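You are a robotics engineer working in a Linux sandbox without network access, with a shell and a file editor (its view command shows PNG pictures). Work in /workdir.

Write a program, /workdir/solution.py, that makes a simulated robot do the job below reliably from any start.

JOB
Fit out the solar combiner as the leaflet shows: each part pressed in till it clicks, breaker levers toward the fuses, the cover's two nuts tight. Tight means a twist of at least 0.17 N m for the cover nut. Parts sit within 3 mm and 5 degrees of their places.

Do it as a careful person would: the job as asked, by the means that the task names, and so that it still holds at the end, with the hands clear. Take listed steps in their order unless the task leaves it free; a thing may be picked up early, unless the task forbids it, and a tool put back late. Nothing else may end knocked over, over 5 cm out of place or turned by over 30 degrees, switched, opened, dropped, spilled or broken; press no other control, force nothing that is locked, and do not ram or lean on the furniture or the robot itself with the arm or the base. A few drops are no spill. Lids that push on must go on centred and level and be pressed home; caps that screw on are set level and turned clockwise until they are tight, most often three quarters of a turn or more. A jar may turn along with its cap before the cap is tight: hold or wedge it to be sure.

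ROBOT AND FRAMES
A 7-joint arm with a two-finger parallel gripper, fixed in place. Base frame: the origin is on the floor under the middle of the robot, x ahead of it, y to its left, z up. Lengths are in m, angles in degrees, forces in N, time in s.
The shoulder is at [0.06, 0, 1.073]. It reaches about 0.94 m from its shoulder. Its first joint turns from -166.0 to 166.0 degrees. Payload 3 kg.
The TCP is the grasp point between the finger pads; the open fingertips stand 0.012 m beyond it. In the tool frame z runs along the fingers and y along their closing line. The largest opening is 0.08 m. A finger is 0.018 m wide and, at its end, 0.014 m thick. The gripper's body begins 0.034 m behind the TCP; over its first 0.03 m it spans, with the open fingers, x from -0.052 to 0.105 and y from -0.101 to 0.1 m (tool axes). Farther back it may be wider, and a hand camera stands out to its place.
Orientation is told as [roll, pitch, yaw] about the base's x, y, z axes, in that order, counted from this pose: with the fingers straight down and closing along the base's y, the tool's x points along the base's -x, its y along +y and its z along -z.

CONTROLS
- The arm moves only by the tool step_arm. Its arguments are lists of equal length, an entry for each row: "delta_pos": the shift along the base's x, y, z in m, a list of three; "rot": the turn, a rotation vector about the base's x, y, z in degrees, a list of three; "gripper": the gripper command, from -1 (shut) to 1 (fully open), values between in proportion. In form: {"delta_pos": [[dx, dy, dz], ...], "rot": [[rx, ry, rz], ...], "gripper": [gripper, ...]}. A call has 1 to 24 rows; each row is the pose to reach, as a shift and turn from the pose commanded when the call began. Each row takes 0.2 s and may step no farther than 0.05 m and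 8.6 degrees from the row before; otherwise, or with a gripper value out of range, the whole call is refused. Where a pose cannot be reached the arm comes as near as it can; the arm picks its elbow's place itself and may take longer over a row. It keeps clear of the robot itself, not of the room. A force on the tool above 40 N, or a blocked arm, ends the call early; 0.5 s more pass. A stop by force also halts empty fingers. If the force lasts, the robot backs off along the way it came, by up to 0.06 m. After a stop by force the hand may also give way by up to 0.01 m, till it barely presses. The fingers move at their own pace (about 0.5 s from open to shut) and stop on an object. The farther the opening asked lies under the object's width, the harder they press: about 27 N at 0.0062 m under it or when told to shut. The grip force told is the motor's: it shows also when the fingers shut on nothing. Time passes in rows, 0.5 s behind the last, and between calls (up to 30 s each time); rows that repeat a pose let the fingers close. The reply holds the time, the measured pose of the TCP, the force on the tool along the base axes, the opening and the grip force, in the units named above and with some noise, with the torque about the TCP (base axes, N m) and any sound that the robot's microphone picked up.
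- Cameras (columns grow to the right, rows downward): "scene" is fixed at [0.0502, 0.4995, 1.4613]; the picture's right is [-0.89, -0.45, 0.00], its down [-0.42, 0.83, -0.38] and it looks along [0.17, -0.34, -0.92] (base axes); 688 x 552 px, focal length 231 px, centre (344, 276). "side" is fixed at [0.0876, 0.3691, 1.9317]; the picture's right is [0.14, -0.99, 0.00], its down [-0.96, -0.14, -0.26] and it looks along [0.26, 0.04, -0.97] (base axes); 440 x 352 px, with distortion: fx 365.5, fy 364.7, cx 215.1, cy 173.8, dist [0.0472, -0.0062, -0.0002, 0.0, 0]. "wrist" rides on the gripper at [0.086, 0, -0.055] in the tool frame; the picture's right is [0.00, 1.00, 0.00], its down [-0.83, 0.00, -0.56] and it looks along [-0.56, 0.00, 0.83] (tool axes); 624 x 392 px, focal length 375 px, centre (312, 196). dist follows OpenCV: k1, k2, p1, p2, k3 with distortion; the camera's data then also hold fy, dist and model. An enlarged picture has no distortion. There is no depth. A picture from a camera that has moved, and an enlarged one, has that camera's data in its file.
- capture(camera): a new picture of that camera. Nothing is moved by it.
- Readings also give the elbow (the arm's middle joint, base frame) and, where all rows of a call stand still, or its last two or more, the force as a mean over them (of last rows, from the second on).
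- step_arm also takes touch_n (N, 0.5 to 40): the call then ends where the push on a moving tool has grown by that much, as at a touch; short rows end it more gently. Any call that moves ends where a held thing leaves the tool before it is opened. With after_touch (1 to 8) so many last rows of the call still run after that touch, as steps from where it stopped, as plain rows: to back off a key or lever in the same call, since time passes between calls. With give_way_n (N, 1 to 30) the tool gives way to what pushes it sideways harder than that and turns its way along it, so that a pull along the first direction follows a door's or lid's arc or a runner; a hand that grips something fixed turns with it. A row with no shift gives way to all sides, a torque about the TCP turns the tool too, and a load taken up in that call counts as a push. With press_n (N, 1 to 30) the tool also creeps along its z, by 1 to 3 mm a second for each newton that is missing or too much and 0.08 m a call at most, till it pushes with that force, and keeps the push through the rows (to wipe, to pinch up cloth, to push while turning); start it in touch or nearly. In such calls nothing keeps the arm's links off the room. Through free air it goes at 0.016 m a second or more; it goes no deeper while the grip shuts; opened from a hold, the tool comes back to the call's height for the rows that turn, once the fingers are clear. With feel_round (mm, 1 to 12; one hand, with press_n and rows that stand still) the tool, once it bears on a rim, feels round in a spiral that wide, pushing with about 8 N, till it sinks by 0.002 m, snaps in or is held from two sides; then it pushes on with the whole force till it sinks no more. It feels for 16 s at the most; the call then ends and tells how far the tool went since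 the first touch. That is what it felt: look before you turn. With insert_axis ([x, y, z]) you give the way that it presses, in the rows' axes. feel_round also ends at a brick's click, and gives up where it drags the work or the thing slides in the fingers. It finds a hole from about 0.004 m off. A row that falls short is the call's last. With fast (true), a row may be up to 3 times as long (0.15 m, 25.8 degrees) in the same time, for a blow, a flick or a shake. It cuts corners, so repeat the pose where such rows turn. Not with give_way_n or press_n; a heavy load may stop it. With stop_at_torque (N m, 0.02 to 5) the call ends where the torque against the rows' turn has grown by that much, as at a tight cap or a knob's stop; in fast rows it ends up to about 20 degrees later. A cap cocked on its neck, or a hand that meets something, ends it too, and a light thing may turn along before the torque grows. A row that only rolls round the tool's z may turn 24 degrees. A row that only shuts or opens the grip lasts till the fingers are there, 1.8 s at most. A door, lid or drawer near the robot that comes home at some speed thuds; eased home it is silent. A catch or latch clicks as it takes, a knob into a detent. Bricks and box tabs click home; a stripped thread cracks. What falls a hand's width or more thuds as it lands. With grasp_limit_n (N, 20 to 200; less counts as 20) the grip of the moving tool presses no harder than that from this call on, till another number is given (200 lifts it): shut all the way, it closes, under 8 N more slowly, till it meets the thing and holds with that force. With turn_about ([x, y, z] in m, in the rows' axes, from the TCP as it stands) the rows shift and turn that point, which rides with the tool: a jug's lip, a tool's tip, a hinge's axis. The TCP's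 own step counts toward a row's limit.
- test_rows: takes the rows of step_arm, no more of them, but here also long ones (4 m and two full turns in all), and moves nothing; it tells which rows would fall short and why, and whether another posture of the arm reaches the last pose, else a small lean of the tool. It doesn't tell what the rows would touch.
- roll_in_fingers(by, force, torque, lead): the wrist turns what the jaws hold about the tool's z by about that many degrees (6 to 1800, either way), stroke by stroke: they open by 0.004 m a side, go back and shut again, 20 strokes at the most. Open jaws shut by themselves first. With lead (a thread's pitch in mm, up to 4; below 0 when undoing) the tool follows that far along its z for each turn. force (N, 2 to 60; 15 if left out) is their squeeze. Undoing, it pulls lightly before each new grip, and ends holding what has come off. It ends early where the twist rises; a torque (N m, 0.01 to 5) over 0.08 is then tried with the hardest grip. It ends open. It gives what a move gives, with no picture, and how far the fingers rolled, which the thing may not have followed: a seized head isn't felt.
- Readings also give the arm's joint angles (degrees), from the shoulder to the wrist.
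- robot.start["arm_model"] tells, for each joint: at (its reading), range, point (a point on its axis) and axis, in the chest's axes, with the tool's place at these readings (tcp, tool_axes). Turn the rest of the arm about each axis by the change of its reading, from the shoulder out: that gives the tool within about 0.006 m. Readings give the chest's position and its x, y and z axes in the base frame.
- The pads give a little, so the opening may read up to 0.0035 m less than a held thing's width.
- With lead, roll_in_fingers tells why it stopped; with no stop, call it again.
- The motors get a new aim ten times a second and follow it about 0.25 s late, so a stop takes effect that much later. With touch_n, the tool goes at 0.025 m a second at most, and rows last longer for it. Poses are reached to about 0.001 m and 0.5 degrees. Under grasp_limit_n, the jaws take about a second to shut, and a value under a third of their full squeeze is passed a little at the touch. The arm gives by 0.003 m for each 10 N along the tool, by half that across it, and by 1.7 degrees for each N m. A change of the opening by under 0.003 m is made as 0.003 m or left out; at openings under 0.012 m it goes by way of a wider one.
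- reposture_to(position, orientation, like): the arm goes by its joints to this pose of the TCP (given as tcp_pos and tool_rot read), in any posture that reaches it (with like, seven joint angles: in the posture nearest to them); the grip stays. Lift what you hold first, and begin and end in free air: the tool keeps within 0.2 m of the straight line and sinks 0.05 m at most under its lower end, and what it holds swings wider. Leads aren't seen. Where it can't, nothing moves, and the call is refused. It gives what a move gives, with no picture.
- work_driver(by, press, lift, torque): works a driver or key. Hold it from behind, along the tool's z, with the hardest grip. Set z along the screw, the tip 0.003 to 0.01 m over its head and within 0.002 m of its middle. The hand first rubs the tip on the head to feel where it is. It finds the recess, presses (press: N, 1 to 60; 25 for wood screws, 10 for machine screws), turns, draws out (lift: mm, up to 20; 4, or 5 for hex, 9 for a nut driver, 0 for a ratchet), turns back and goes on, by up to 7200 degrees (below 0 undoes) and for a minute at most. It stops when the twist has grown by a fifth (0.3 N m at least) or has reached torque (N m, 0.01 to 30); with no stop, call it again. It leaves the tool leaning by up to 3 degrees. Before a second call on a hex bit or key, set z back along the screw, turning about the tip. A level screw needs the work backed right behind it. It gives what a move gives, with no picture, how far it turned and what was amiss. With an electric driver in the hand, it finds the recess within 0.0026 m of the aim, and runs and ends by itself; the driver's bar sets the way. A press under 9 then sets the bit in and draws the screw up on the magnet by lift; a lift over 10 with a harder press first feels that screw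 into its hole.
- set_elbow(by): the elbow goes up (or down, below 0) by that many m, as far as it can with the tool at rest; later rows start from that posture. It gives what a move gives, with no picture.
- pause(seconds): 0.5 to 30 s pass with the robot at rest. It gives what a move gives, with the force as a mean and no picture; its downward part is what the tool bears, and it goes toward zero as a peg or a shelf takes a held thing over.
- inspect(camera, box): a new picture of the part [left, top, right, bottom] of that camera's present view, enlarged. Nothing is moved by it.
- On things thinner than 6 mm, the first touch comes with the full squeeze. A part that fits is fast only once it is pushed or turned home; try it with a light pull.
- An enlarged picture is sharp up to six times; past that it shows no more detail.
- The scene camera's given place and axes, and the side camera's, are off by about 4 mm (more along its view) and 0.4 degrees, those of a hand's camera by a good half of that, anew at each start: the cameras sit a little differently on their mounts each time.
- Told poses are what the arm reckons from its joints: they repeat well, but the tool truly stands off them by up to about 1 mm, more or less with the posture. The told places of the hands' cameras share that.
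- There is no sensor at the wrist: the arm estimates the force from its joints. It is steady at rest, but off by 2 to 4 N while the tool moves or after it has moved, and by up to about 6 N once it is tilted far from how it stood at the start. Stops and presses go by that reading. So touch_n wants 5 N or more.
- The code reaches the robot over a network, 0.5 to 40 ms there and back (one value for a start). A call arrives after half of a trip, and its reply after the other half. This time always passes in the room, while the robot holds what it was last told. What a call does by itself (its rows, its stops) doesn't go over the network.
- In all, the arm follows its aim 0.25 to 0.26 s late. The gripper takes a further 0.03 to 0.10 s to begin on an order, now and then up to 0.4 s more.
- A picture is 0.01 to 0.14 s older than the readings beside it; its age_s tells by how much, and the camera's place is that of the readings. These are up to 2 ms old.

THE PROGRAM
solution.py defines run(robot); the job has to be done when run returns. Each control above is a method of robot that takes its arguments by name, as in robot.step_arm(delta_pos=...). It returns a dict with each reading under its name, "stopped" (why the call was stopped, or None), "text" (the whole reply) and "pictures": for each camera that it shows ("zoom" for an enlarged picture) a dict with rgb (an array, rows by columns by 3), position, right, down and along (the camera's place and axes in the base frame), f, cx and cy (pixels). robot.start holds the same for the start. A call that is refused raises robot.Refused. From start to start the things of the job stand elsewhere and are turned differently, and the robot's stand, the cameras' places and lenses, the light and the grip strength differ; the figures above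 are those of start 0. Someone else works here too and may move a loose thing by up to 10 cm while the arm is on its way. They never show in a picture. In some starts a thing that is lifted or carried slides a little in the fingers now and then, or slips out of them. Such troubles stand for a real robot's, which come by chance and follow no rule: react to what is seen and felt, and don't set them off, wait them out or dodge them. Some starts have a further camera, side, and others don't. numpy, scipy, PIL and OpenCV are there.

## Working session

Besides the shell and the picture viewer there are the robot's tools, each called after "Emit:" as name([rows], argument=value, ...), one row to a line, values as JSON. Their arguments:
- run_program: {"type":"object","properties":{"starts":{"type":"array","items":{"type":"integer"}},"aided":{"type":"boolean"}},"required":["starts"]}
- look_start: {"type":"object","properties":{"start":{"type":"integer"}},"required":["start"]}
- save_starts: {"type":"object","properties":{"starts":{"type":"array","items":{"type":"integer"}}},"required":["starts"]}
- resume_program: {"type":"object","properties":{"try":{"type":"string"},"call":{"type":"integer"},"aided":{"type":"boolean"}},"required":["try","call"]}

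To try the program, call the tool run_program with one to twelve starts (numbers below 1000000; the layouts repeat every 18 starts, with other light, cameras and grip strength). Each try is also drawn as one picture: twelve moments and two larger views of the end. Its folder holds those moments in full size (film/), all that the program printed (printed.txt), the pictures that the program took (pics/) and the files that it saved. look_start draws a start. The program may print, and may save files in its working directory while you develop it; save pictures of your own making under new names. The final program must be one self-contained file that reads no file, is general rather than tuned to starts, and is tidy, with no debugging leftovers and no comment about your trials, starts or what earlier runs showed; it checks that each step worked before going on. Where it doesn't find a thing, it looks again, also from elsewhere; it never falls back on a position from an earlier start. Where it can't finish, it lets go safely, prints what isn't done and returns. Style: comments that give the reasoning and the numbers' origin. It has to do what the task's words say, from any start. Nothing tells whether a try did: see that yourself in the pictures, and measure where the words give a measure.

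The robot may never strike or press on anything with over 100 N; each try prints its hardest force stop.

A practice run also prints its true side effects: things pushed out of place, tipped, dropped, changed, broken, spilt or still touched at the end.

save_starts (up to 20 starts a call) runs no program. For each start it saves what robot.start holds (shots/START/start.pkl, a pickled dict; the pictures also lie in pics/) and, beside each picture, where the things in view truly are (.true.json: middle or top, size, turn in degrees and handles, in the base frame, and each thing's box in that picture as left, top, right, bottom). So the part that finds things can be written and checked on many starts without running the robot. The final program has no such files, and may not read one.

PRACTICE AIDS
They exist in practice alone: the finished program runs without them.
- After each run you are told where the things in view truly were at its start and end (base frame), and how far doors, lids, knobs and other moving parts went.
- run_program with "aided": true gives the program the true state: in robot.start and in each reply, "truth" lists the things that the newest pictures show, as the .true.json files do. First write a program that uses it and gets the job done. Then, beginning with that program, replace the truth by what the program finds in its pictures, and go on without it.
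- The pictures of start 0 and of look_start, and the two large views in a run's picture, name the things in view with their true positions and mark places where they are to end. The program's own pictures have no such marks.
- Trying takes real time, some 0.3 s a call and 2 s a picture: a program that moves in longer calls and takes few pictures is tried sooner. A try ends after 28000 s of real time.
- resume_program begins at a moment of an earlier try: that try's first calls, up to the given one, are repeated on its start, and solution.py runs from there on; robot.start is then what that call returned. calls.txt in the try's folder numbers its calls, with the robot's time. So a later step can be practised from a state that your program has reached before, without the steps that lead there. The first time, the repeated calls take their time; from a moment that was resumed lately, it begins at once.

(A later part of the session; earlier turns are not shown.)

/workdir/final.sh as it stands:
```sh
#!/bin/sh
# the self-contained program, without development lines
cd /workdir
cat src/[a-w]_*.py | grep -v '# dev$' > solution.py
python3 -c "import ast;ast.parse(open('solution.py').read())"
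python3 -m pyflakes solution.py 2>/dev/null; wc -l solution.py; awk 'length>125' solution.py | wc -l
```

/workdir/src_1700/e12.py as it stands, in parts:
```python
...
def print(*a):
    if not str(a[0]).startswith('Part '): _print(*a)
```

View /workdir/v/p.png

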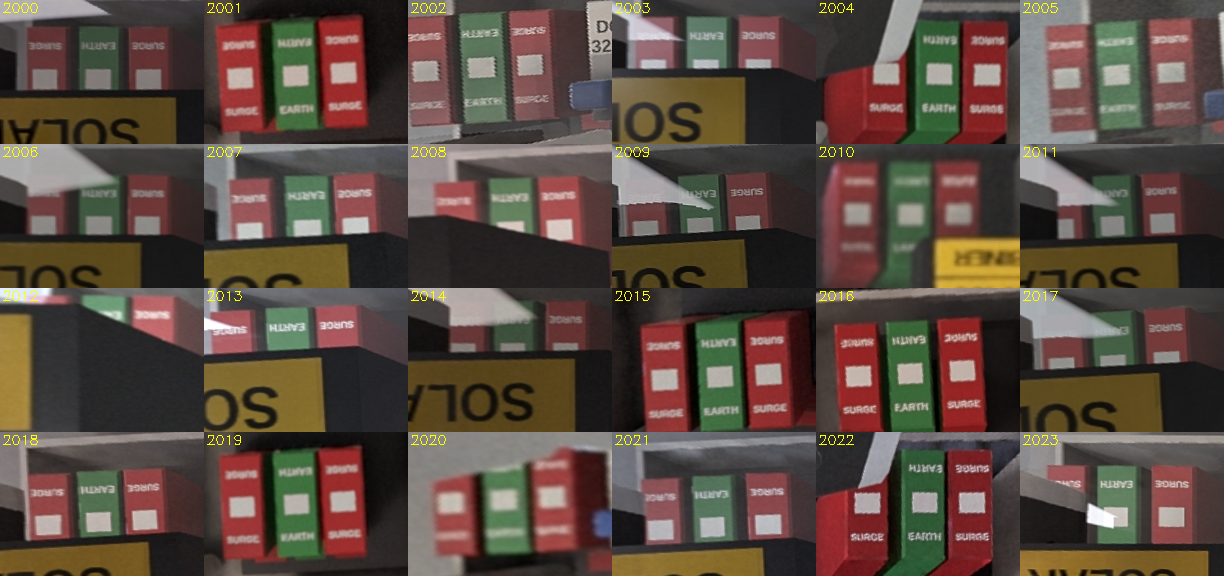

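```bash
cd /workdir && ./build.sh src/x_dev.py src/e4.py && cat src/g_arm.py | sed -n 1,140p; cat src/x_dev.py src/e4.py
```

```text
# ---------------------------------------------------------------- the arm

OPEN = 0.080
CAMERA = pose((0.086, 0, -0.055), np.array([[0, 1, 0], [-0.8267, 0, -0.5627], [-0.5627, 0, 0.8267]]).T)
WRIST_SIZE = np.array([624.0, 392.0])
WRIST_FOCUS = 375.0
PAD_MIDDLE, FINGERTIP = 3 * MM, 12 * MM  # beyond the TCP


@functools.lru_cache(None)
def _fingers(opening_mm):
    solids = []
    for side in both(1):
        def span(a, b):
            return sorted((side * (opening_mm / 2 + a), side * (opening_mm / 2 + b)))
        solids += [block(both(9), span(0, 14.5), (-6, 12)),  # pad, slanting shank and root
                   joined(block(both(9.5), span(7, 15), (-6, -5)), block(both(10.5), span(16, 26), (-24, -23))),
                   block(both(10.5), span(10, 26), (-35, -23))]
    return Shape(solids, solid_edges=False)


def fingers(opening):
    return _fingers(round(opening / MM))


# The rest of the hand in the tool frame: palm, housing, a block on one side, the camera and its bracket, the wrist.
BODY = Shape([block(both(19), both(101), (-64, -34)), block(both(32), both(104), (-104, -60)),
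              block((-52, -19), both(16), (-81, -45)), block((72, 105), both(14), (-85, -48)),
              block((19, 72), both(14), (-85, -55)), block(both(35), (-80, 103), (-140, -104)),
              round_bar(96, (-270, -104))], solid_edges=False)


class Arm:
    """Moves, grips and pictures, in terms of poses."""

    def __init__(self, robot):
        self.robot, self.chain = robot, Chain(robot.start)
        self.opening, self.mount = OPEN, np.eye(4)
        self.clicked, self.holding, self.jammed = False, False, False
        self.popped = None  # where the hand was when a catch was last heard to let go
        self.note(robot.start)

    def call(self, control, **arguments):
        """Works one of the robot's controls, and listens for a catch meanwhile."""
        try:
            reply = getattr(self.robot, control)(**arguments)
        except self.robot.Refused as refusal:
            raise Trouble(f'{control} was refused: {refusal}') from None
        self.clicked |= bool(re.search('heard:.*(snap|click)', reply.get('text', '')))
        if re.search('heard:.*pop', reply.get('text', '')):
            self.popped = self.pose[:3, 3]
        return reply

    def note(self, reply):
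        """Takes in the readings after a move."""
        axes = Rotation.from_euler('xyz', reply['tool_rot'], degrees=True).as_matrix()
        self.pose = self.commanded = pose(reply['tcp_pos'], axes) @ FINGERS_DOWN
        self.width, self.joints = reply['width'], np.array(reply['joint angles'])
        self.load = np.array([reply['ft_force'], reply['moment']])
        if self.holding and (self.width < 3 * MM or 'left the tool' in (reply['stopped'] or '')):
            self.holding = False
            raise Trouble('the part slipped out of the fingers')
        return reply

    def follow(self, poses, **options):
        """Runs rows through these poses. Returns whether a stop that the options ask for ended them.

        Rows count from the pose last commanded. Taking the measured pose for it also takes out
        the arm's standing error; only where the hand presses on something do the two differ by more.
        """
        while poses:
            # 20 rows turn by less than half a turn. A touch counts from a call's beginning, so those calls take all 24.
            rows = poses[:24 if options else 20]
            reply = self.note(self.call(
                'step_arm', delta_pos=[(p[:3, 3] - self.commanded[:3, 3]).tolist() for p in rows],
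                rot=[turn_between(self.commanded, p).tolist() for p in rows],
                gripper=[2 * self.opening / OPEN - 1] * len(rows), **options))
            if reply['stopped'] and not options:
                raise Trouble(reply['stopped'])
            if reply['stopped'] or 'press_n' in options:
                return bool(reply['stopped'])
            short = re.search(r'out of reach\D*(\d+)', reply['text'])
            done = int(short[1]) if short else len(rows)
            distance, angle = apart(self.pose, rows[done - 1])
            if options and not short and 2 * MM < distance < 0.02:
                self.commanded = pose(rows[-1][:3, 3], self.pose[:3, :3])
            poses = poses[done:]
            if short and poses and distance < 0.015 and angle < 4:  # it only grazes the end of its reach on the way
                self.raise_elbow()
                poses = self.line(self.pose, poses[0]) + poses[1:]
            elif not options and (distance > 8 * MM or angle > 2):
                self.jammed = 'at its end' in reply['text']
                raise Trouble(f'the hand stopped {distance / MM:.0f} mm and {angle:.0f} degrees short')
        return False

    @staticmethod
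    def line(start, goal, step=0.04, turn_step=7.0):
        distance, angle = apart(start, goal)
        count = max(1, int(np.ceil(max(distance / step, angle / turn_step))))
        v = np.radians(turn_between(start, goal))
        return [pose(start[:3, 3] + (goal[:3, 3] - start[:3, 3]) * k / count,
                     Rotation.from_rotvec(v * k / count).as_matrix() @ start[:3, :3]) for k in range(1, count + 1)]

    def move(self, goal, step=0.04, turn_step=7.0, **options):
        """A straight move, `step` m in each 0.2 s."""
        return self.follow(self.line(self.pose, goal, step, turn_step), **options)

    def settle(self, goal):
        """Moves to a pose and takes out what is left of the error; the joints alone reach it to about 1 mm."""
        free = self.load
        for _ in range(4):
            self.move(goal, 0.01)
            if np.linalg.norm((self.load - free)[0]) > 8:  # twice the reading's error: it has met something
                self.relax(free)
                break
            distance, angle = apart(self.pose, goal)
            if distance < 0.35 * MM and angle < 0.3:
                break

    def relax(self, free):
        """Yields to what the hand bears on, till it feels about the load `free` again.

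        Each step is a little less than the arm gives under that load (0.3 mm a newton, 1.7 degrees a newton metre).
        """
        for _ in range(4):
            force, moment = self.load - free
            axes = Rotation.from_rotvec(np.clip(moment, -1, 1), degrees=True).as_matrix() @ self.pose[:3, :3]
            self.follow([pose(self.pose[:3, 3] + 0.2 * MM * force, axes)])

    def rise(self, by):
        """Moves straight up, or as near to that as the arm's reach allows."""
        goal = raised(self.pose, by)
        inward = (self.chain.shoulder - goal[:3, 3]) * (1, 1, 0)
        goals = [pose(share * inward) @ goal for share in np.linspace(0, 0.1, 11)]
        self.move(next((p for p in goals if self.chain.solve(p, spare=2.0) is not None), goal), 0.015)

    def raise_elbow(self):
        """Left to itself the elbow drifts sideways, which shortens the reach and lowers the forearm."""


# ---- development wrapper (not in the final program)
import pickle, time
class Rec:
    def __init__(s, robot):
        s.r=robot; s.start=robot.start; s.Refused=robot.Refused; s.pics=[]; s.n=0; s.f=open('trace.txt','w'); s.truth=robot.start.get('truth'); s.last=robot.start
    def __getattr__(s,name):
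        def call(**k):
            r=getattr(s.r,name)(**k); s.n+=1
            if r.get('truth'): s.truth=r['truth']
            if r.get('pictures') and name in('capture','inspect'):
                p=dict(next(iter(r['pictures'].values()))); p['rgb']=cv2.imencode('.jpg',p['rgb'],[cv2.IMWRITE_JPEG_QUALITY,96,cv2.IMWRITE_JPEG_SAMPLING_FACTOR,cv2.IMWRITE_JPEG_SAMPLING_FACTOR_444])[1]
                p.update(call=s.n,truth=r.get('truth'),tcp_pos=s.last['tcp_pos'],tool_rot=s.last['tool_rot'],width=s.last['width'],camera=k.get('camera'))
                s.pics.append(p); s.f.write(f'[{s.n}] {name} pic {len(s.pics)-1}\n')
            elif 'tcp_pos' in r:
                s.last=r
                o={a:b for a,b in k.items() if a not in('delta_pos','rot','gripper')}
                extra=[l for l in r['text'].split('\n') if l.split(':')[0] not in ('t','tcp_pos','tool_rot','ft_force','moment','width','grip_force','joint angles','elbow','chest position','chest axes',"joints allow a turn about the tool's z of")]
                d=(len(k['delta_pos']),np.round(np.array(k['delta_pos'][-1])*1000,1).tolist()) if 'delta_pos' in k else ''
                s.f.write(f"[{s.n}] t{r['t']} {name.replace('step_arm','')} {d} {o or ''} z{r['tcp_pos'][2]} F{r['ft_force']} M{r['moment']} w{r['width']} g{r['grip_force']} {[e for e in extra if not e.startswith('mean force')] or ''} || p{r['tcp_pos']} r{r['tool_rot']} j{np.round(r['joint angles']).astype(int).tolist()}\n")
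            else: s.f.write(f"[{s.n}] {name} {r.get('text')}\n")
            s.f.flush(); return r
        return call
    def say(s,*a): s.f.write('## '+' '.join(str(x) for x in a)+'\n'); s.f.flush()
    def save(s,**k): pickle.dump(dict(pics=s.pics,fits=FITS,snaps=SNAPS,**k),open('log.pkl','wb'))

REC=None
NM={'blue string fuse':'blue fuse','yellow string fuse':'yellow fuse','circuit breaker':'breaker','red surge plug':'red plug','green surge plug':'green plug'}
def say(*a):
    if REC: REC.say(*a)
def brief(p): return str((p[:3,3]*1000).round(1).tolist())+str(Rotation.from_matrix(p[:3,:3]).as_rotvec(degrees=True).round(1).tolist())
def miss(kind,at):
    T=[t for t in (REC.truth or []) if NM.get(t['name'],t['name'])==kind.name]
    if not T: return ''
    c=apply(at,kind.bulk.middle); t=min(T,key=lambda t:np.linalg.norm(c-t['centre']))
    return 'true-est '+str(((np.array(t['centre'])-c)@REC.job.bench.box[:3,:3]*1000).round(1).tolist())+f" z {t['centre'][2]} tilt {t.get('tilt')}"
SNAPS=[]
def snap(thing,step):
    j=REC.job; B=j.bench; row=lambda t:(t.kind.name,t.at.copy(),t.score)
    SNAPS.append(dict(thing=B.things.index(thing),step=STEPS.index(step),things=[row(t) for t in B.things],fitted=[row(t) for t in B.fitted],leaflet=B.leaflet,ground=list(j.planner.ground)))
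FITS=[]
def keep(what,kind,before,after):
    if REC: FITS.append(dict(what=what,kind=kind and kind.name,before=before,after=after,pic=len(REC.pics)-1))
import traceback
_run=run; _do=Job.do; _init=Job.__init__; T0=time.time()
def do(self,steps):
    say('=====',len(self.bench.fitted),steps[0].kind.name,round(time.time()-T0)); return _do(self,steps)
def init(self,robot): _init(self,robot); REC.job=self
Job.do=do; Job.__init__=init
def run(robot):
    global REC
    REC=robot=Rec(robot)
    try: _run(robot)
    except Exception as e:
        say('END',traceback.format_exc()); print('END',repr(e)[:150])
    robot.save(box=REC.job.bench.box,mount=REC.job.arm.mount)
_print=print
def print(*a):
    if not str(a[0]).startswith('Part '): _print(*a)
```

Emit:
run_program(starts=[2021], aided=true)

```text
start 2021: the program ran to its end; ended at 1145 s after 539 calls; force stops 0; side effects: none; picture: runs/051_start2021/film.png
truly, at the start (base frame, m): clear cover middle [0.701, -0.367, 0.787], turned 85.0 degrees; blue string fuse middle [0.504, 0.379, 0.755], turned -99.0 degrees; yellow string fuse middle [0.498, 0.339, 0.755], turned -99.0 degrees; yellow string fuse middle [0.486, 0.26, 0.755], turned -99.0 degrees; blue string fuse middle [0.492, 0.3, 0.755], turned -99.0 degrees; fuse guard middle [0.742, 0.366, 0.766], turned 20.0 degrees; red surge plug middle [0.659, 0.17, 0.749], turned -80.0 degrees; circuit breaker middle [0.455, -0.201, 0.777], turned -62.0 degrees; green surge plug middle [0.711, 0.258, 0.749], turned -37.0 degrees; circuit breaker middle [0.51, -0.28, 0.777], turned -73.0 degrees; red surge plug middle [0.726, 0.059, 0.749], turned 60.0 degrees; circuit breaker middle [0.412, -0.341, 0.777], turned -85.0 degrees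; comb bar middle [0.386, 0.202, 0.746], turned -66.0 degrees; cover nut middle [0.619, 0.234, 0.752], turned 28.0 degrees; cover nut middle [0.601, 0.436, 0.752], turned -123.0 degrees; fuse board middle [0.491, 0.294, 0.749], turned -99.0 degrees
truly, at the end (base frame, m): clear cover middle [0.56, 0.005, 0.814], turned 90.0 degrees; blue string fuse middle [0.509, -0.043, 0.767], turned -90.0 degrees; yellow string fuse middle [0.509, -0.011, 0.767], turned -90.0 degrees; yellow string fuse middle [0.509, 0.021, 0.767], turned -90.0 degrees; blue string fuse middle [0.508, 0.053, 0.767], turned -90.0 degrees; fuse guard middle [0.508, 0.005, 0.772], turned 90.0 degrees; red surge plug middle [0.6, 0.072, 0.783], turned 90.0 degrees; circuit breaker middle [0.6, -0.019, 0.793], turned -90.0 degrees; green surge plug middle [0.6, 0.05, 0.783], turned 90.0 degrees; circuit breaker middle [0.6, -0.04, 0.793], turned -90.0 degrees; red surge plug middle [0.6, 0.029, 0.783], turned 90.0 degrees; circuit breaker middle [0.6, -0.062, 0.793], turned -90.0 degrees; comb bar middle [0.631, -0.041, 0.813], turned -90.0 degrees; cover nut middle [0.56, 0.108, 0.852], turned 172.0 degrees; cover nut middle [0.56, -0.098, 0.852], turned -101.0 degrees; leaflet middle [0.886, 0.071, 0.873], turned -90.0 degrees
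The combiner is fitted out.
```

```bash
cd /workdir && ./final.sh && cmp solution.py runs/050_start2023/solution.py && echo "same as tested"; grep -n -i -E '\bsay\(|\bkeep\(|snap\(|brief\(|miss\(|# dev|debug|truth|pickle|open\(|trial|start [0-9]|earlier run|TODO|\bimport (os|sys|time|json)' solution.py; echo ---; grep -n 'print(' solution.py; echo ---; python3 -m pyflakes solution.py; python3 - <<'E'
import ast,re
s=open('/workdir/solution.py').read(); t=ast.parse(s)
names=[n.name for n in ast.walk(t) if isinstance(n,(ast.FunctionDef,ast.ClassDef))]
names+=[x.id for n in t.body if isinstance(n,ast.Assign) for tg in n.targets for x in ast.walk(tg) if isinstance(x,ast.Name)]
print('unused:',[n for n in names if len(re.findall(r'\b'+n+r'\b',s))<2])
E
```

```text
2492 solution.py
0
same as tested
---
2470:                print(f'Part {len(STEPS) - len(steps) + 1} ({steps[0].kind.name}): {trouble}.')
2487:        print(f'The hand could not be got clear: {trouble}.')
2490:        print(f'Stopped, as {stop}. Not done: {", ".join(step.kind.name for step in left)}.')
2492:        print('The combiner is fitted out.')
---
unused: ['__len__']
python3.13: No module named pyflakes
```

```bash
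cd /workdir && cat src/b_kin.py src/f_fit.py | grep -v '# dev$'; sed -n 140,200p src/g_arm.py; sed -n 150,240p src/e_vision.py
```

```text
# ---------------------------------------------------------------- kinematics

STRAIGHT_ELBOW = 27.0  # the fourth joint's reading


class Chain:
    """The arm's joints as robot.start tells them; used to plan what can be reached."""

    def __init__(self, start):
        model = start['arm_model']
        chest = pose(start['chest position'], np.array(start['chest axes']).T)
        self.zero = np.array(model['at'], float)
        self.low, self.high = np.array(model['range'], float).T
        self.points = apply(chest, model['point'])
        self.axes = np.array(model['axis']) @ chest[:3, :3].T
        self.axes /= np.linalg.norm(self.axes, axis=1)[:, None]
        self.tool = chest @ pose(model['tcp'], Rotation.from_matrix(np.array(model['tool_axes']).T).as_matrix())
        self.shoulder = self.points[0]
        self.skew = np.array([np.cross(np.eye(3), a) for a in self.axes])

    def forward(self, joints):
        """The tool's pose, and a point on and the axis of each joint."""
        angle = np.radians(joints - self.zero)[:, None, None]
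        turns = np.eye(3) + np.sin(angle) * self.skew + (1 - np.cos(angle)) * (self.skew @ self.skew)
        axes, position = np.eye(3), np.zeros(3)
        points, lines = np.empty((7, 3)), np.empty((7, 3))
        for k in range(7):
            points[k], lines[k] = axes @ self.points[k] + position, axes @ self.axes[k]
            axes = axes @ turns[k]
            position = points[k] - axes @ self.points[k]
        return pose(position, axes) @ self.tool, points, lines

    def bearing(self, p):
        return heading(p[:3, 3] - self.shoulder)

    def winding(self, tool):
        """The hand's yaw, counted so that its changes are turns which keep the last joint in range."""
        bearing = self.bearing(tool)
        return bearing + wrap(tool_yaw(tool) - bearing - 45) + 45

    def too_far(self, goal):
        """The stretched arm spans 0.72 m; its last joint lies 0.088 m beyond that and 0.21 m behind the TCP."""
        return np.linalg.norm(goal[:3, 3] - 0.21 * goal[:3, 2] - self.shoulder) > 0.81

    def solve(self, goal, spare=6.0, wrist=55.0):
        """Joint angles for a pose, elbow up and `spare` degrees inside each limit, or None."""
        bearing = self.bearing(goal)
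        roll = wrap(bearing - tool_yaw(goal) + 45) - 45  # the last joint's range is centred on -45
        joints = np.array([bearing, 25, 0, 100, 0, wrist, roll], float)
        low, high = self.low + spare, self.high - spare
        low[3] = STRAIGHT_ELBOW + 9
        low[2], high[2] = -20.0, 20.0  # the elbow is to stay up
        for _ in range(0 if self.too_far(goal) else 16):
            now, points, lines = self.forward(joints)
            miss = np.r_[goal[:3, 3] - now[:3, 3], 0.3 * np.radians(turn_between(now, goal))]
            if np.linalg.norm(miss) < 3e-4:
                return joints
            jacobian = np.r_[np.cross(lines, now[:3, 3] - points).T, 0.3 * lines.T]
            jacobian[:, 2] *= 0.3  # swing the elbow sideways only where that is needed
            damping = min(2e-4, 1e-6 + miss @ miss)  # eased near the goal, or a straight wrist would take long
            step = jacobian.T @ np.linalg.solve(jacobian @ jacobian.T + damping * np.eye(6), miss)
            step[2] *= 0.3
            step = np.degrees(step)
            joints = np.clip(joints + step * min(1.0, 25 / np.abs(step).max()), low, high)
        return self.solve(goal, spare, -15.0) if wrist > 0 and joints[5] < 10 else None  # try the wrist bent back

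    def stiff_wristed(self, joints, targets):
        """Poses by which the TCP gets to these points, one after the other, by the first four joints alone."""
        poses = [self.forward(joints)[0]]
        for target in targets:
            for _ in range(25):
                now, points, lines = self.forward(joints)
                miss = target - now[:3, 3]
                if np.linalg.norm(miss) < 0.01:
                    break
                jacobian = np.cross(lines[:4], now[:3, 3] - points[:4]).T
                stride = miss * min(1.0, 0.02 / np.linalg.norm(miss))
                step = np.degrees(np.linalg.lstsq(jacobian, stride, rcond=0.05)[0])
                eased = np.clip(joints, self.low + 8, self.high - 8) - joints  # joints at their ends come off them
                joints = joints + np.r_[step * min(1.0, 5 / np.abs(step).sum()), 0, 0, 0] + np.clip(eased, -1, 1)
                joints = np.clip(joints, self.low, self.high)
                poses.append(self.forward(joints)[0])
        return poses

    def arc(self, start, goal):
        """Poses along a swing round the shoulder, turning the hand the way that keeps its last joint in range."""
        def polar(p):
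            out = p[:3, 3] - self.shoulder
            bearing, yaw = heading(out), self.winding(p)
            tilt = Rotation.from_matrix((turn('z', -yaw) @ p @ FINGERS_DOWN)[:3, :3]).as_rotvec()
            return np.r_[np.hypot(*out[:2]), bearing, p[2, 3], yaw - bearing, tilt]

        a, b = polar(start), polar(goal)
        distance, angle = apart(start, goal)
        for count in itertools.count(max(1, int(distance / 0.04), int(max(angle, abs(b[1] + b[3] - a[1] - a[3])) / 7))):
            poses = []
            for k in range(count + 1):
                radius, bearing, z, yaw, *tilt = a + (b - a) * k / count
                poses.append(shift(*self.shoulder[:2], z) @ turn('z', bearing) @ shift(radius)
                             @ turn('z', yaw) @ twist(np.r_[0, 0, 0, tilt]) @ FINGERS_DOWN)
            if (np.max([apart(p, q) for p, q in zip(poses, poses[1:])], axis=0) < (0.04, 7.0)).all():
                return poses[1:]


# ---------------------------------------------------------------- fitting shapes to pictures

class Edges:
    """The steps in colour that a picture shows across a shape's edges, within `reach` of where they are expected."""

    def __init__(self, picture, shape, at, reach, blockers=()):
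        index = shape.edges(at, picture.eye)
        points = apply(at, shape.point[index])
        pixels, scale = picture.project(points), picture.scale(points)
        along = picture.project(points + shape.tangent[index] @ at[:3, :3].T * MM) - pixels
        length = np.linalg.norm(along, axis=1)
        keep = picture.unblocked(points, blockers) & (length > 0.25 * scale * MM)
        self.picture, self.own, self.pixels, self.scale = picture, shape.point[index[keep]], pixels[keep], scale[keep]
        along = along[keep] / length[keep, None]
        self.normal = np.c_[-along[:, 1], along[:, 0]]
        if not len(self):
            self.offsets = self.strength = np.zeros((0, 1))
            return
        half = int(np.ceil(reach * np.median(self.scale) * 2)) + 5
        steps = np.arange(-half, half + 1) * 0.5
        line = self.pixels[:, None] + steps[:, None] * self.normal[:, None]
        profile = np.mean([picture.sample(line + k * along[:, None], picture.rgb) for k in (-1.5, 0, 1.5)], axis=0)
        profile = np.sqrt(profile + 8)  # evens out the contrast between light and shade
        slope = np.linalg.norm(profile[:, 4:] - profile[:, :-4], axis=2)
        left, mid, right = slope[:, :-2], slope[:, 1:-1], slope[:, 2:]
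        peak = (mid >= left) & (mid > right)
        self.offsets = steps[3:-3] + 0.25 * np.clip((left - right) / np.minimum(left + right - 2 * mid, -1e-6), -2, 2)
        # Grain gives slopes up to about 0.25; the ripples that sharpening leaves beside a step are discounted.
        rival = cv2.dilate(mid, np.ones((1, 15), np.uint8))
        self.strength = peak * mid ** 2 / (mid ** 2 + 0.5 ** 2) * np.clip(2.5 * mid / (rival + 1e-6) - 0.5, 0, 1)

    def __len__(self):
        return len(self.own)

    def misses(self, at, spread):
        """For each sample: how far (m) the likeliest step lies from the edge, and how much it is trusted."""
        here = ((self.picture.project(apply(at, self.own)) - self.pixels) * self.normal).sum(1)
        miss = (self.offsets - here[:, None]) / self.scale[:, None]
        spread = np.maximum(spread, 0.6 / self.scale)[:, None]
        trust = self.strength * np.exp(-0.5 * (miss / spread) ** 2)
        rows, best = np.arange(len(self)), trust.argmax(1)
        return miss[rows, best], trust[rows, best]

    def gradient(self, at):
        """The samples, and the direction in space that moves each across its edge in the picture."""
        points, axes = apply(at, self.own), self.picture.pose[:3, :3]
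        local = (points - self.picture.eye) @ axes
        return points, np.c_[self.normal, -(self.normal * local[:, :2]).sum(1) / local[:, 2]] @ axes.T


ON_BENCH = (20, 20, 0.7, 1.0, 1.0, 20)  # freedom (mm and degrees) of a thing that rests on the bench
TUMBLED = (20, 20, 20, 15, 15, 15)  # that of one which may lie on anything
EDGE_NOISE = 0.4 * MM
INDEPENDENT = 40  # the errors of neighbouring samples go together, so a fit's samples count as this many at most


def fit(shape, at, pictures, freedom=ON_BENCH, reach=3.0, axes=np.eye(3), blockers=()):
    """Moves a shape onto its edges in the pictures, from up to `reach` mm off.

    freedom: how far it may plausibly be shifted along (mm) and turned about (degrees) each of `axes`.
    Returns the pose and the share of its visible edges that the pictures bear out.
    """
    frame = pose(apply(at, shape.middle), axes)
    start, moved = inverse(frame) @ at, np.zeros(6)
    stiffness = np.diag(1 / np.r_[np.array(freedom[:3]) * MM, np.radians(freedom[3:])] ** 2)
    spread = reach * MM * 0.7
    while True:
        found = [e for e in (Edges(p, shape, at, 2 * spread, blockers) for p in pictures) if len(e)]
        count = sum(map(len, found))
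        if count < 12:
            return at, 0.0
        for _ in range(4):
            normal, right = stiffness.copy(), -stiffness @ moved
            for edges in found:
                miss, trust = edges.misses(at, spread)
                points, across = edges.gradient(at)
                rows = np.c_[across @ axes, np.cross(points - apply(at, shape.middle), across) @ axes]
                weighted = rows.T * trust * min(1, INDEPENDENT / count) / max(EDGE_NOISE, spread / 2) ** 2
                normal, right = normal + weighted @ rows, right + weighted @ miss
            moved = moved + np.linalg.solve(normal, right)
            at = frame @ twist(moved) @ start
        if spread < 0.5 * MM:
            return at, float(np.concatenate([e.misses(at, 0.5 * MM)[1] for e in found]).mean())
        spread *= 0.55


def support(shape, at, picture, blockers):
    """How many of a shape's edge samples a picture bears out."""
    edges = Edges(picture, shape, at, MM, blockers)
    return edges.misses(at, 0.5 * MM)[1].sum() if len(edges) else 0.0


def calibrate(box, pictures):
    """Finds the box's pose and the hand camera's mounting error from views of the box from several places.

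    Each view may be a little off by itself too, as the arm's reckoning is.
    Returns the box's pose and the mount's correction.
    """
    views = []
    for picture in pictures:
        match, at = spot_box(picture)
        if match > BOX_MATCH and apart(at, box)[0] < 0.03:
            at, quality = fit(BOX, at, [picture], (10, 10, 4, 0.4, 0.4, 5))
            edges = Edges(picture, BOX, at, MM)
            miss, trust = edges.misses(at, 0.4 * MM)
            if quality > 0.6:
                views.append((edges, edges.pixels + (miss * edges.scale)[:, None] * edges.normal,
                              np.sqrt(trust) / EDGE_NOISE / edges.scale))
    if len(views) < 2:
        raise Trouble('the box does not show clearly in the hand camera')
    # Box: free on the bench. Mount and views: as far off as the robot's description allows.
    sigma = np.r_[0.05, 0.05, 0.5 * MM, 1e-4, 1e-4, 0.2, [2.5 * MM] * 3, [0.004] * 3,
                  ([0.3 * MM] * 3 + [0.0007] * 3) * len(views)]

    def residuals(v):
        out = [v / sigma]
        for k, (edges, target, weight) in enumerate(views):
            edges.picture.remount(twist(v[6:12]) @ twist(v[12 + 6 * k:]))
            pixels = edges.picture.project(apply(box @ twist(v[:6]), edges.own))
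            out.append(((pixels - target) * edges.normal).sum(1) * weight)
        return np.concatenate(out)

    v = np.zeros(len(sigma))
    for _ in range(4):
        now = residuals(v)
        jacobian = np.array([(residuals(v + d) - now) / 1e-6 for d in 1e-6 * np.eye(len(v))]).T
        v -= np.linalg.lstsq(jacobian, now, rcond=None)[0]
    for picture in pictures:
        picture.remount(twist(v[6:12]))
    return box @ twist(v[:6]), twist(v[6:12])
        """Left to itself the elbow drifts sideways, which shortens the reach and lowers the forearm."""
        _, points, _ = self.chain.forward(self.joints)
        elbow, wrist = points[[3, 5], :2] - self.chain.shoulder[:2]
        if abs(np.linalg.det([elbow, wrist])) > 0.09 * np.linalg.norm(wrist):
            self.note(self.call('set_elbow', by=0.15))

    @property
    def wound(self):
        """Close to the body the upper arm may roll over, and so may the forearm as the wrist passes through straight.

        Either leaves other joints near their ends.
        """
        return self.jammed or abs(self.joints[2]) > 90 or abs(self.joints[4]) > 110 and self.joints[5] < 0

    def unwind(self, goal):
        """Gets into the posture that the plans count on. That swings the hand by up to 0.2 m, so `goal` lies high."""
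        poses = self.chain.stiff_wristed(self.joints, [at_height(self.pose, goal[2, 3] - 0.1)[:3, 3], goal[:3, 3]])
        try:
            self.follow([self.pose @ inverse(poses[0]) @ p for p in poses])
        except Trouble:
            if self.pose[2, 3] < goal[2, 3] - 0.18:
                raise
        orientation = Rotation.from_matrix((goal @ FINGERS_DOWN)[:3, :3]).as_euler('xyz', degrees=True)
        self.note(self.call('reposture_to', position=goal[:3, 3].tolist(), orientation=orientation.tolist(),
                            like=self.chain.solve(goal).tolist()))
        self.jammed = False

    def set_opening(self, width):
        if apart(self.pose, self.commanded)[0] > 2 * MM:  # ease off first, or the freed hand would spring forward
            self.follow([self.pose] * 2)
        self.opening, self.holding = float(np.clip(width, 0, OPEN)), False
        try:
            self.follow([self.pose])
        except Trouble:  # one finger may meet the thing before the other, hard enough for a stop
            self.follow([self.pose])

    def picture(self, points=None, margin=0.01):
        """A hand-camera picture; with points, enlarged to just take them in."""
        zoom = None
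        if points is not None:
            local = apply(inverse(self.pose @ CAMERA @ self.mount), points)
            pixels = local[:, :2] / np.maximum(local[:, 2:], 0.02) * WRIST_FOCUS + WRIST_SIZE / 2
            edge = margin * WRIST_FOCUS / max(local[:, 2].mean(), 0.02)
            low, high = np.clip(pixels.min(0) - edge, 0, WRIST_SIZE), np.clip(pixels.max(0) + edge, 0, WRIST_SIZE)
            share = max(((high - low) / WRIST_SIZE).max(), 1 / 5)
            if share < 0.85:
                low = np.clip((low + high - share * WRIST_SIZE) / 2, 0, (1 - share) * WRIST_SIZE)
                zoom = np.r_[low, np.minimum(low + share * WRIST_SIZE, WRIST_SIZE)].tolist()
        reply = self.call('inspect', camera='wrist', box=zoom) if zoom else self.call('capture', camera='wrist')
        data = next(iter(reply['pictures'].values()))
        return Picture(data, self.mount, [(fingers(self.width), self.pose)])

    @staticmethod
    def viewpoint(target, yaw, distance, lean):
        """The tool pose from which the camera has `target` in the middle of its picture."""
        camera = tool_pose((0, 0, 0), yaw, lean) @ CAMERA
        return tool_pose(np.asarray(target) - camera[:3, 3] - distance * camera[:3, 2], yaw, lean)

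    def likeliest(self, shape, poses, span, colour):
        """Tries these poses, each slid by up to `span` m along the bench. Returns the few that match best."""
        scale = self.scale(apply(poses[0], shape.middle))
        steps = np.linspace(-span, span, 2 * int(span / max(2 * MM, 1.5 / scale)) + 3) * scale
        offsets = np.array(list(itertools.product(steps, steps)))
        scores = [self.line_match(shape, at, offsets, colour) for at in poses]
        if colour != 'dark':  # shadows run on from dark things
            scores = [(score + self.outline_match(shape, at, offsets, colour)) / 2 for score, at in zip(scores, poses)]
        finds = []
        for score, at in sorted(zip(scores, poses), key=lambda pair: -pair[0].max())[:6]:
            likely = np.argsort(-score)[:30]
            score = score[likely] * (0.3 + 0.7 * self.colour_match(shape, at, offsets[likely]))
            finds += [(value, at, offsets[k]) for value, k in zip(score, likely)]
        finds.sort(key=lambda find: -find[0])
        chosen = []
        for value, at, offset in finds:
            if value < max(0.15, 0.8 * finds[0][0]) or len(chosen) == 3:
                break
            middle = apply(at, shape.middle)
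            at = pose(self.point_at(self.project(middle) + offset, middle[2]) - middle) @ at
            if all(np.abs(apply(at - other, shape.corners)).max() > 3.5 * MM for other in chosen):
                chosen.append(at)
        return chosen

    def spread_out(self, colour, width, free):
        """A colour's map, blurred to suit patches `width` m wide; the same with a peak on each patch; and the blur."""
        sigma = 0.4 * width * self.scale(self.point_at(self.centre, TABLE_Z))
        level = cv2.GaussianBlur(self.colours[colour] * free * self.outside(self.blockers), (0, 0), sigma)
        return level, level + cv2.GaussianBlur(level, (0, 0), 1.5 * sigma), sigma

    def patches(self, colour, width, known):
        """The middles (pixels) of patches of a colour, about `width` m wide or more, that no known shape explains."""
        level, height, sigma = self.spread_out(colour, width, self.outside(known))
        window = np.ones((2 * int(2 * sigma) + 1,) * 2, np.uint8)
        rows, columns = np.nonzero((height >= cv2.dilate(height, window)) & (level > 0.3))
        return np.c_[columns, rows][np.argsort(-level[rows, columns])].astype(float)


BOX_MATCH = 0.75  # a quarter of the marks may be hidden; loose parts of their colours cannot mimic the rest


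def spot_box(picture):
    """Looks for the box's row of colour marks. Returns how well it matches (0 to 1) and the box's pose."""
    step = 2.5 * MM
    xs, ys = np.arange(-0.5, 1.0, step), np.arange(-1.0, 1.0, step)
    pixels = picture.project(np.dstack(np.broadcast_arrays(xs[None], ys[:, None], TABLE_Z + FLOOR * MM)))
    shown = picture.shows(pixels)
    maps = {colour: cv2.GaussianBlur(picture.sample(pixels, picture.colours[colour]) * shown, (0, 0), 1.2)
            for colour in ('red', 'green', 'blue', 'yellow', 'plain')}  # blurred, so that the best match is a peak
    marks = [(kind.split()[0], x, CLIP_Y + dy, 1.0) for kind, x in FUSE_CLIPS for dy in both(5)]
    marks += [(kind.split()[0], x, 8, 1.0) for kind, x in PLUG_POCKETS]
    marks += [('plain', x, CLIP_Y, 0.5) for x in (-80, -32, 0, 32, 80)] + [('plain', x, -12, 0.5) for x in (-40, 0, 40)]
    rows, columns = np.nonzero(maps['yellow'] > 0.3)
    best = (0.0, np.eye(4))
    for yaw in range(0, 360, 3) if len(rows) else ():
        for anchor in both(16):  # either yellow mark
            score = 0
            for colour, x, y, weight in marks:
                dx, dy, _ = np.round(apply(turn('z', yaw), [x - anchor, y - CLIP_Y, 0]) * MM / step).astype(int)
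                score = score + weight * maps[colour][np.clip(rows + dy, 0, len(ys) - 1),
                                                      np.clip(columns + dx, 0, len(xs) - 1)]
            k = np.argmax(score)
            match = float(score[k]) / sum(mark[3] for mark in marks)
            if match > best[0]:
                best = (match, shift(xs[columns[k]], ys[rows[k]], TABLE_Z) @ turn('z', yaw)
                        @ shift(-anchor * MM, -CLIP_Y * MM))
    return best


def spot_leaflet(pictures, box):
    """Looks behind the box for a sheet that is lighter than the bench. Returns how well it matches, and its pose."""
    along, up = np.linspace(-195, 195, 20), np.linspace(20, 150, 6)
    inside, outside = (np.array([(x, bottom, 0) for x in along] + [(x, y, 0) for x in both(side) for y in up]) * MM
                       for bottom, side in ((6, 203), (-14, 222)))
    places = np.array(list(itertools.product(range(-300, 301, 10), range(120, 330, 6), [0]))) * MM
    lights = [np.where(p.outside(p.blockers + [(BOX, box)]), np.log(p.rgb.mean(2) + 12), np.nan) for p in pictures]
    lights = [cv2.copyMakeBorder(light[1:-1, 1:-1], 1, 1, 1, 1, cv2.BORDER_CONSTANT, value=np.nan) for light in lights]
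    best = (0.0, None)
    for yaw in range(-30, 31, 2):
        leaning = turn('z', yaw) @ LEAFLET_LEAN
        points = [apply(box, places[:, None] + apply(leaning, side)) for side in (inside, outside)]
        step = np.array([p.sample(p.project(points[0]), light) - p.sample(p.project(points[1]), light)
                         for p, light in zip(pictures, lights)])
        score = (np.nansum((step / 0.3).clip(-1, 1), axis=0) / np.isfinite(step).sum(0).clip(1)).mean(1)
        if score.max() > best[0]:
            best = (float(score.max()), box @ pose(places[score.argmax()]) @ leaning)
    return best
```

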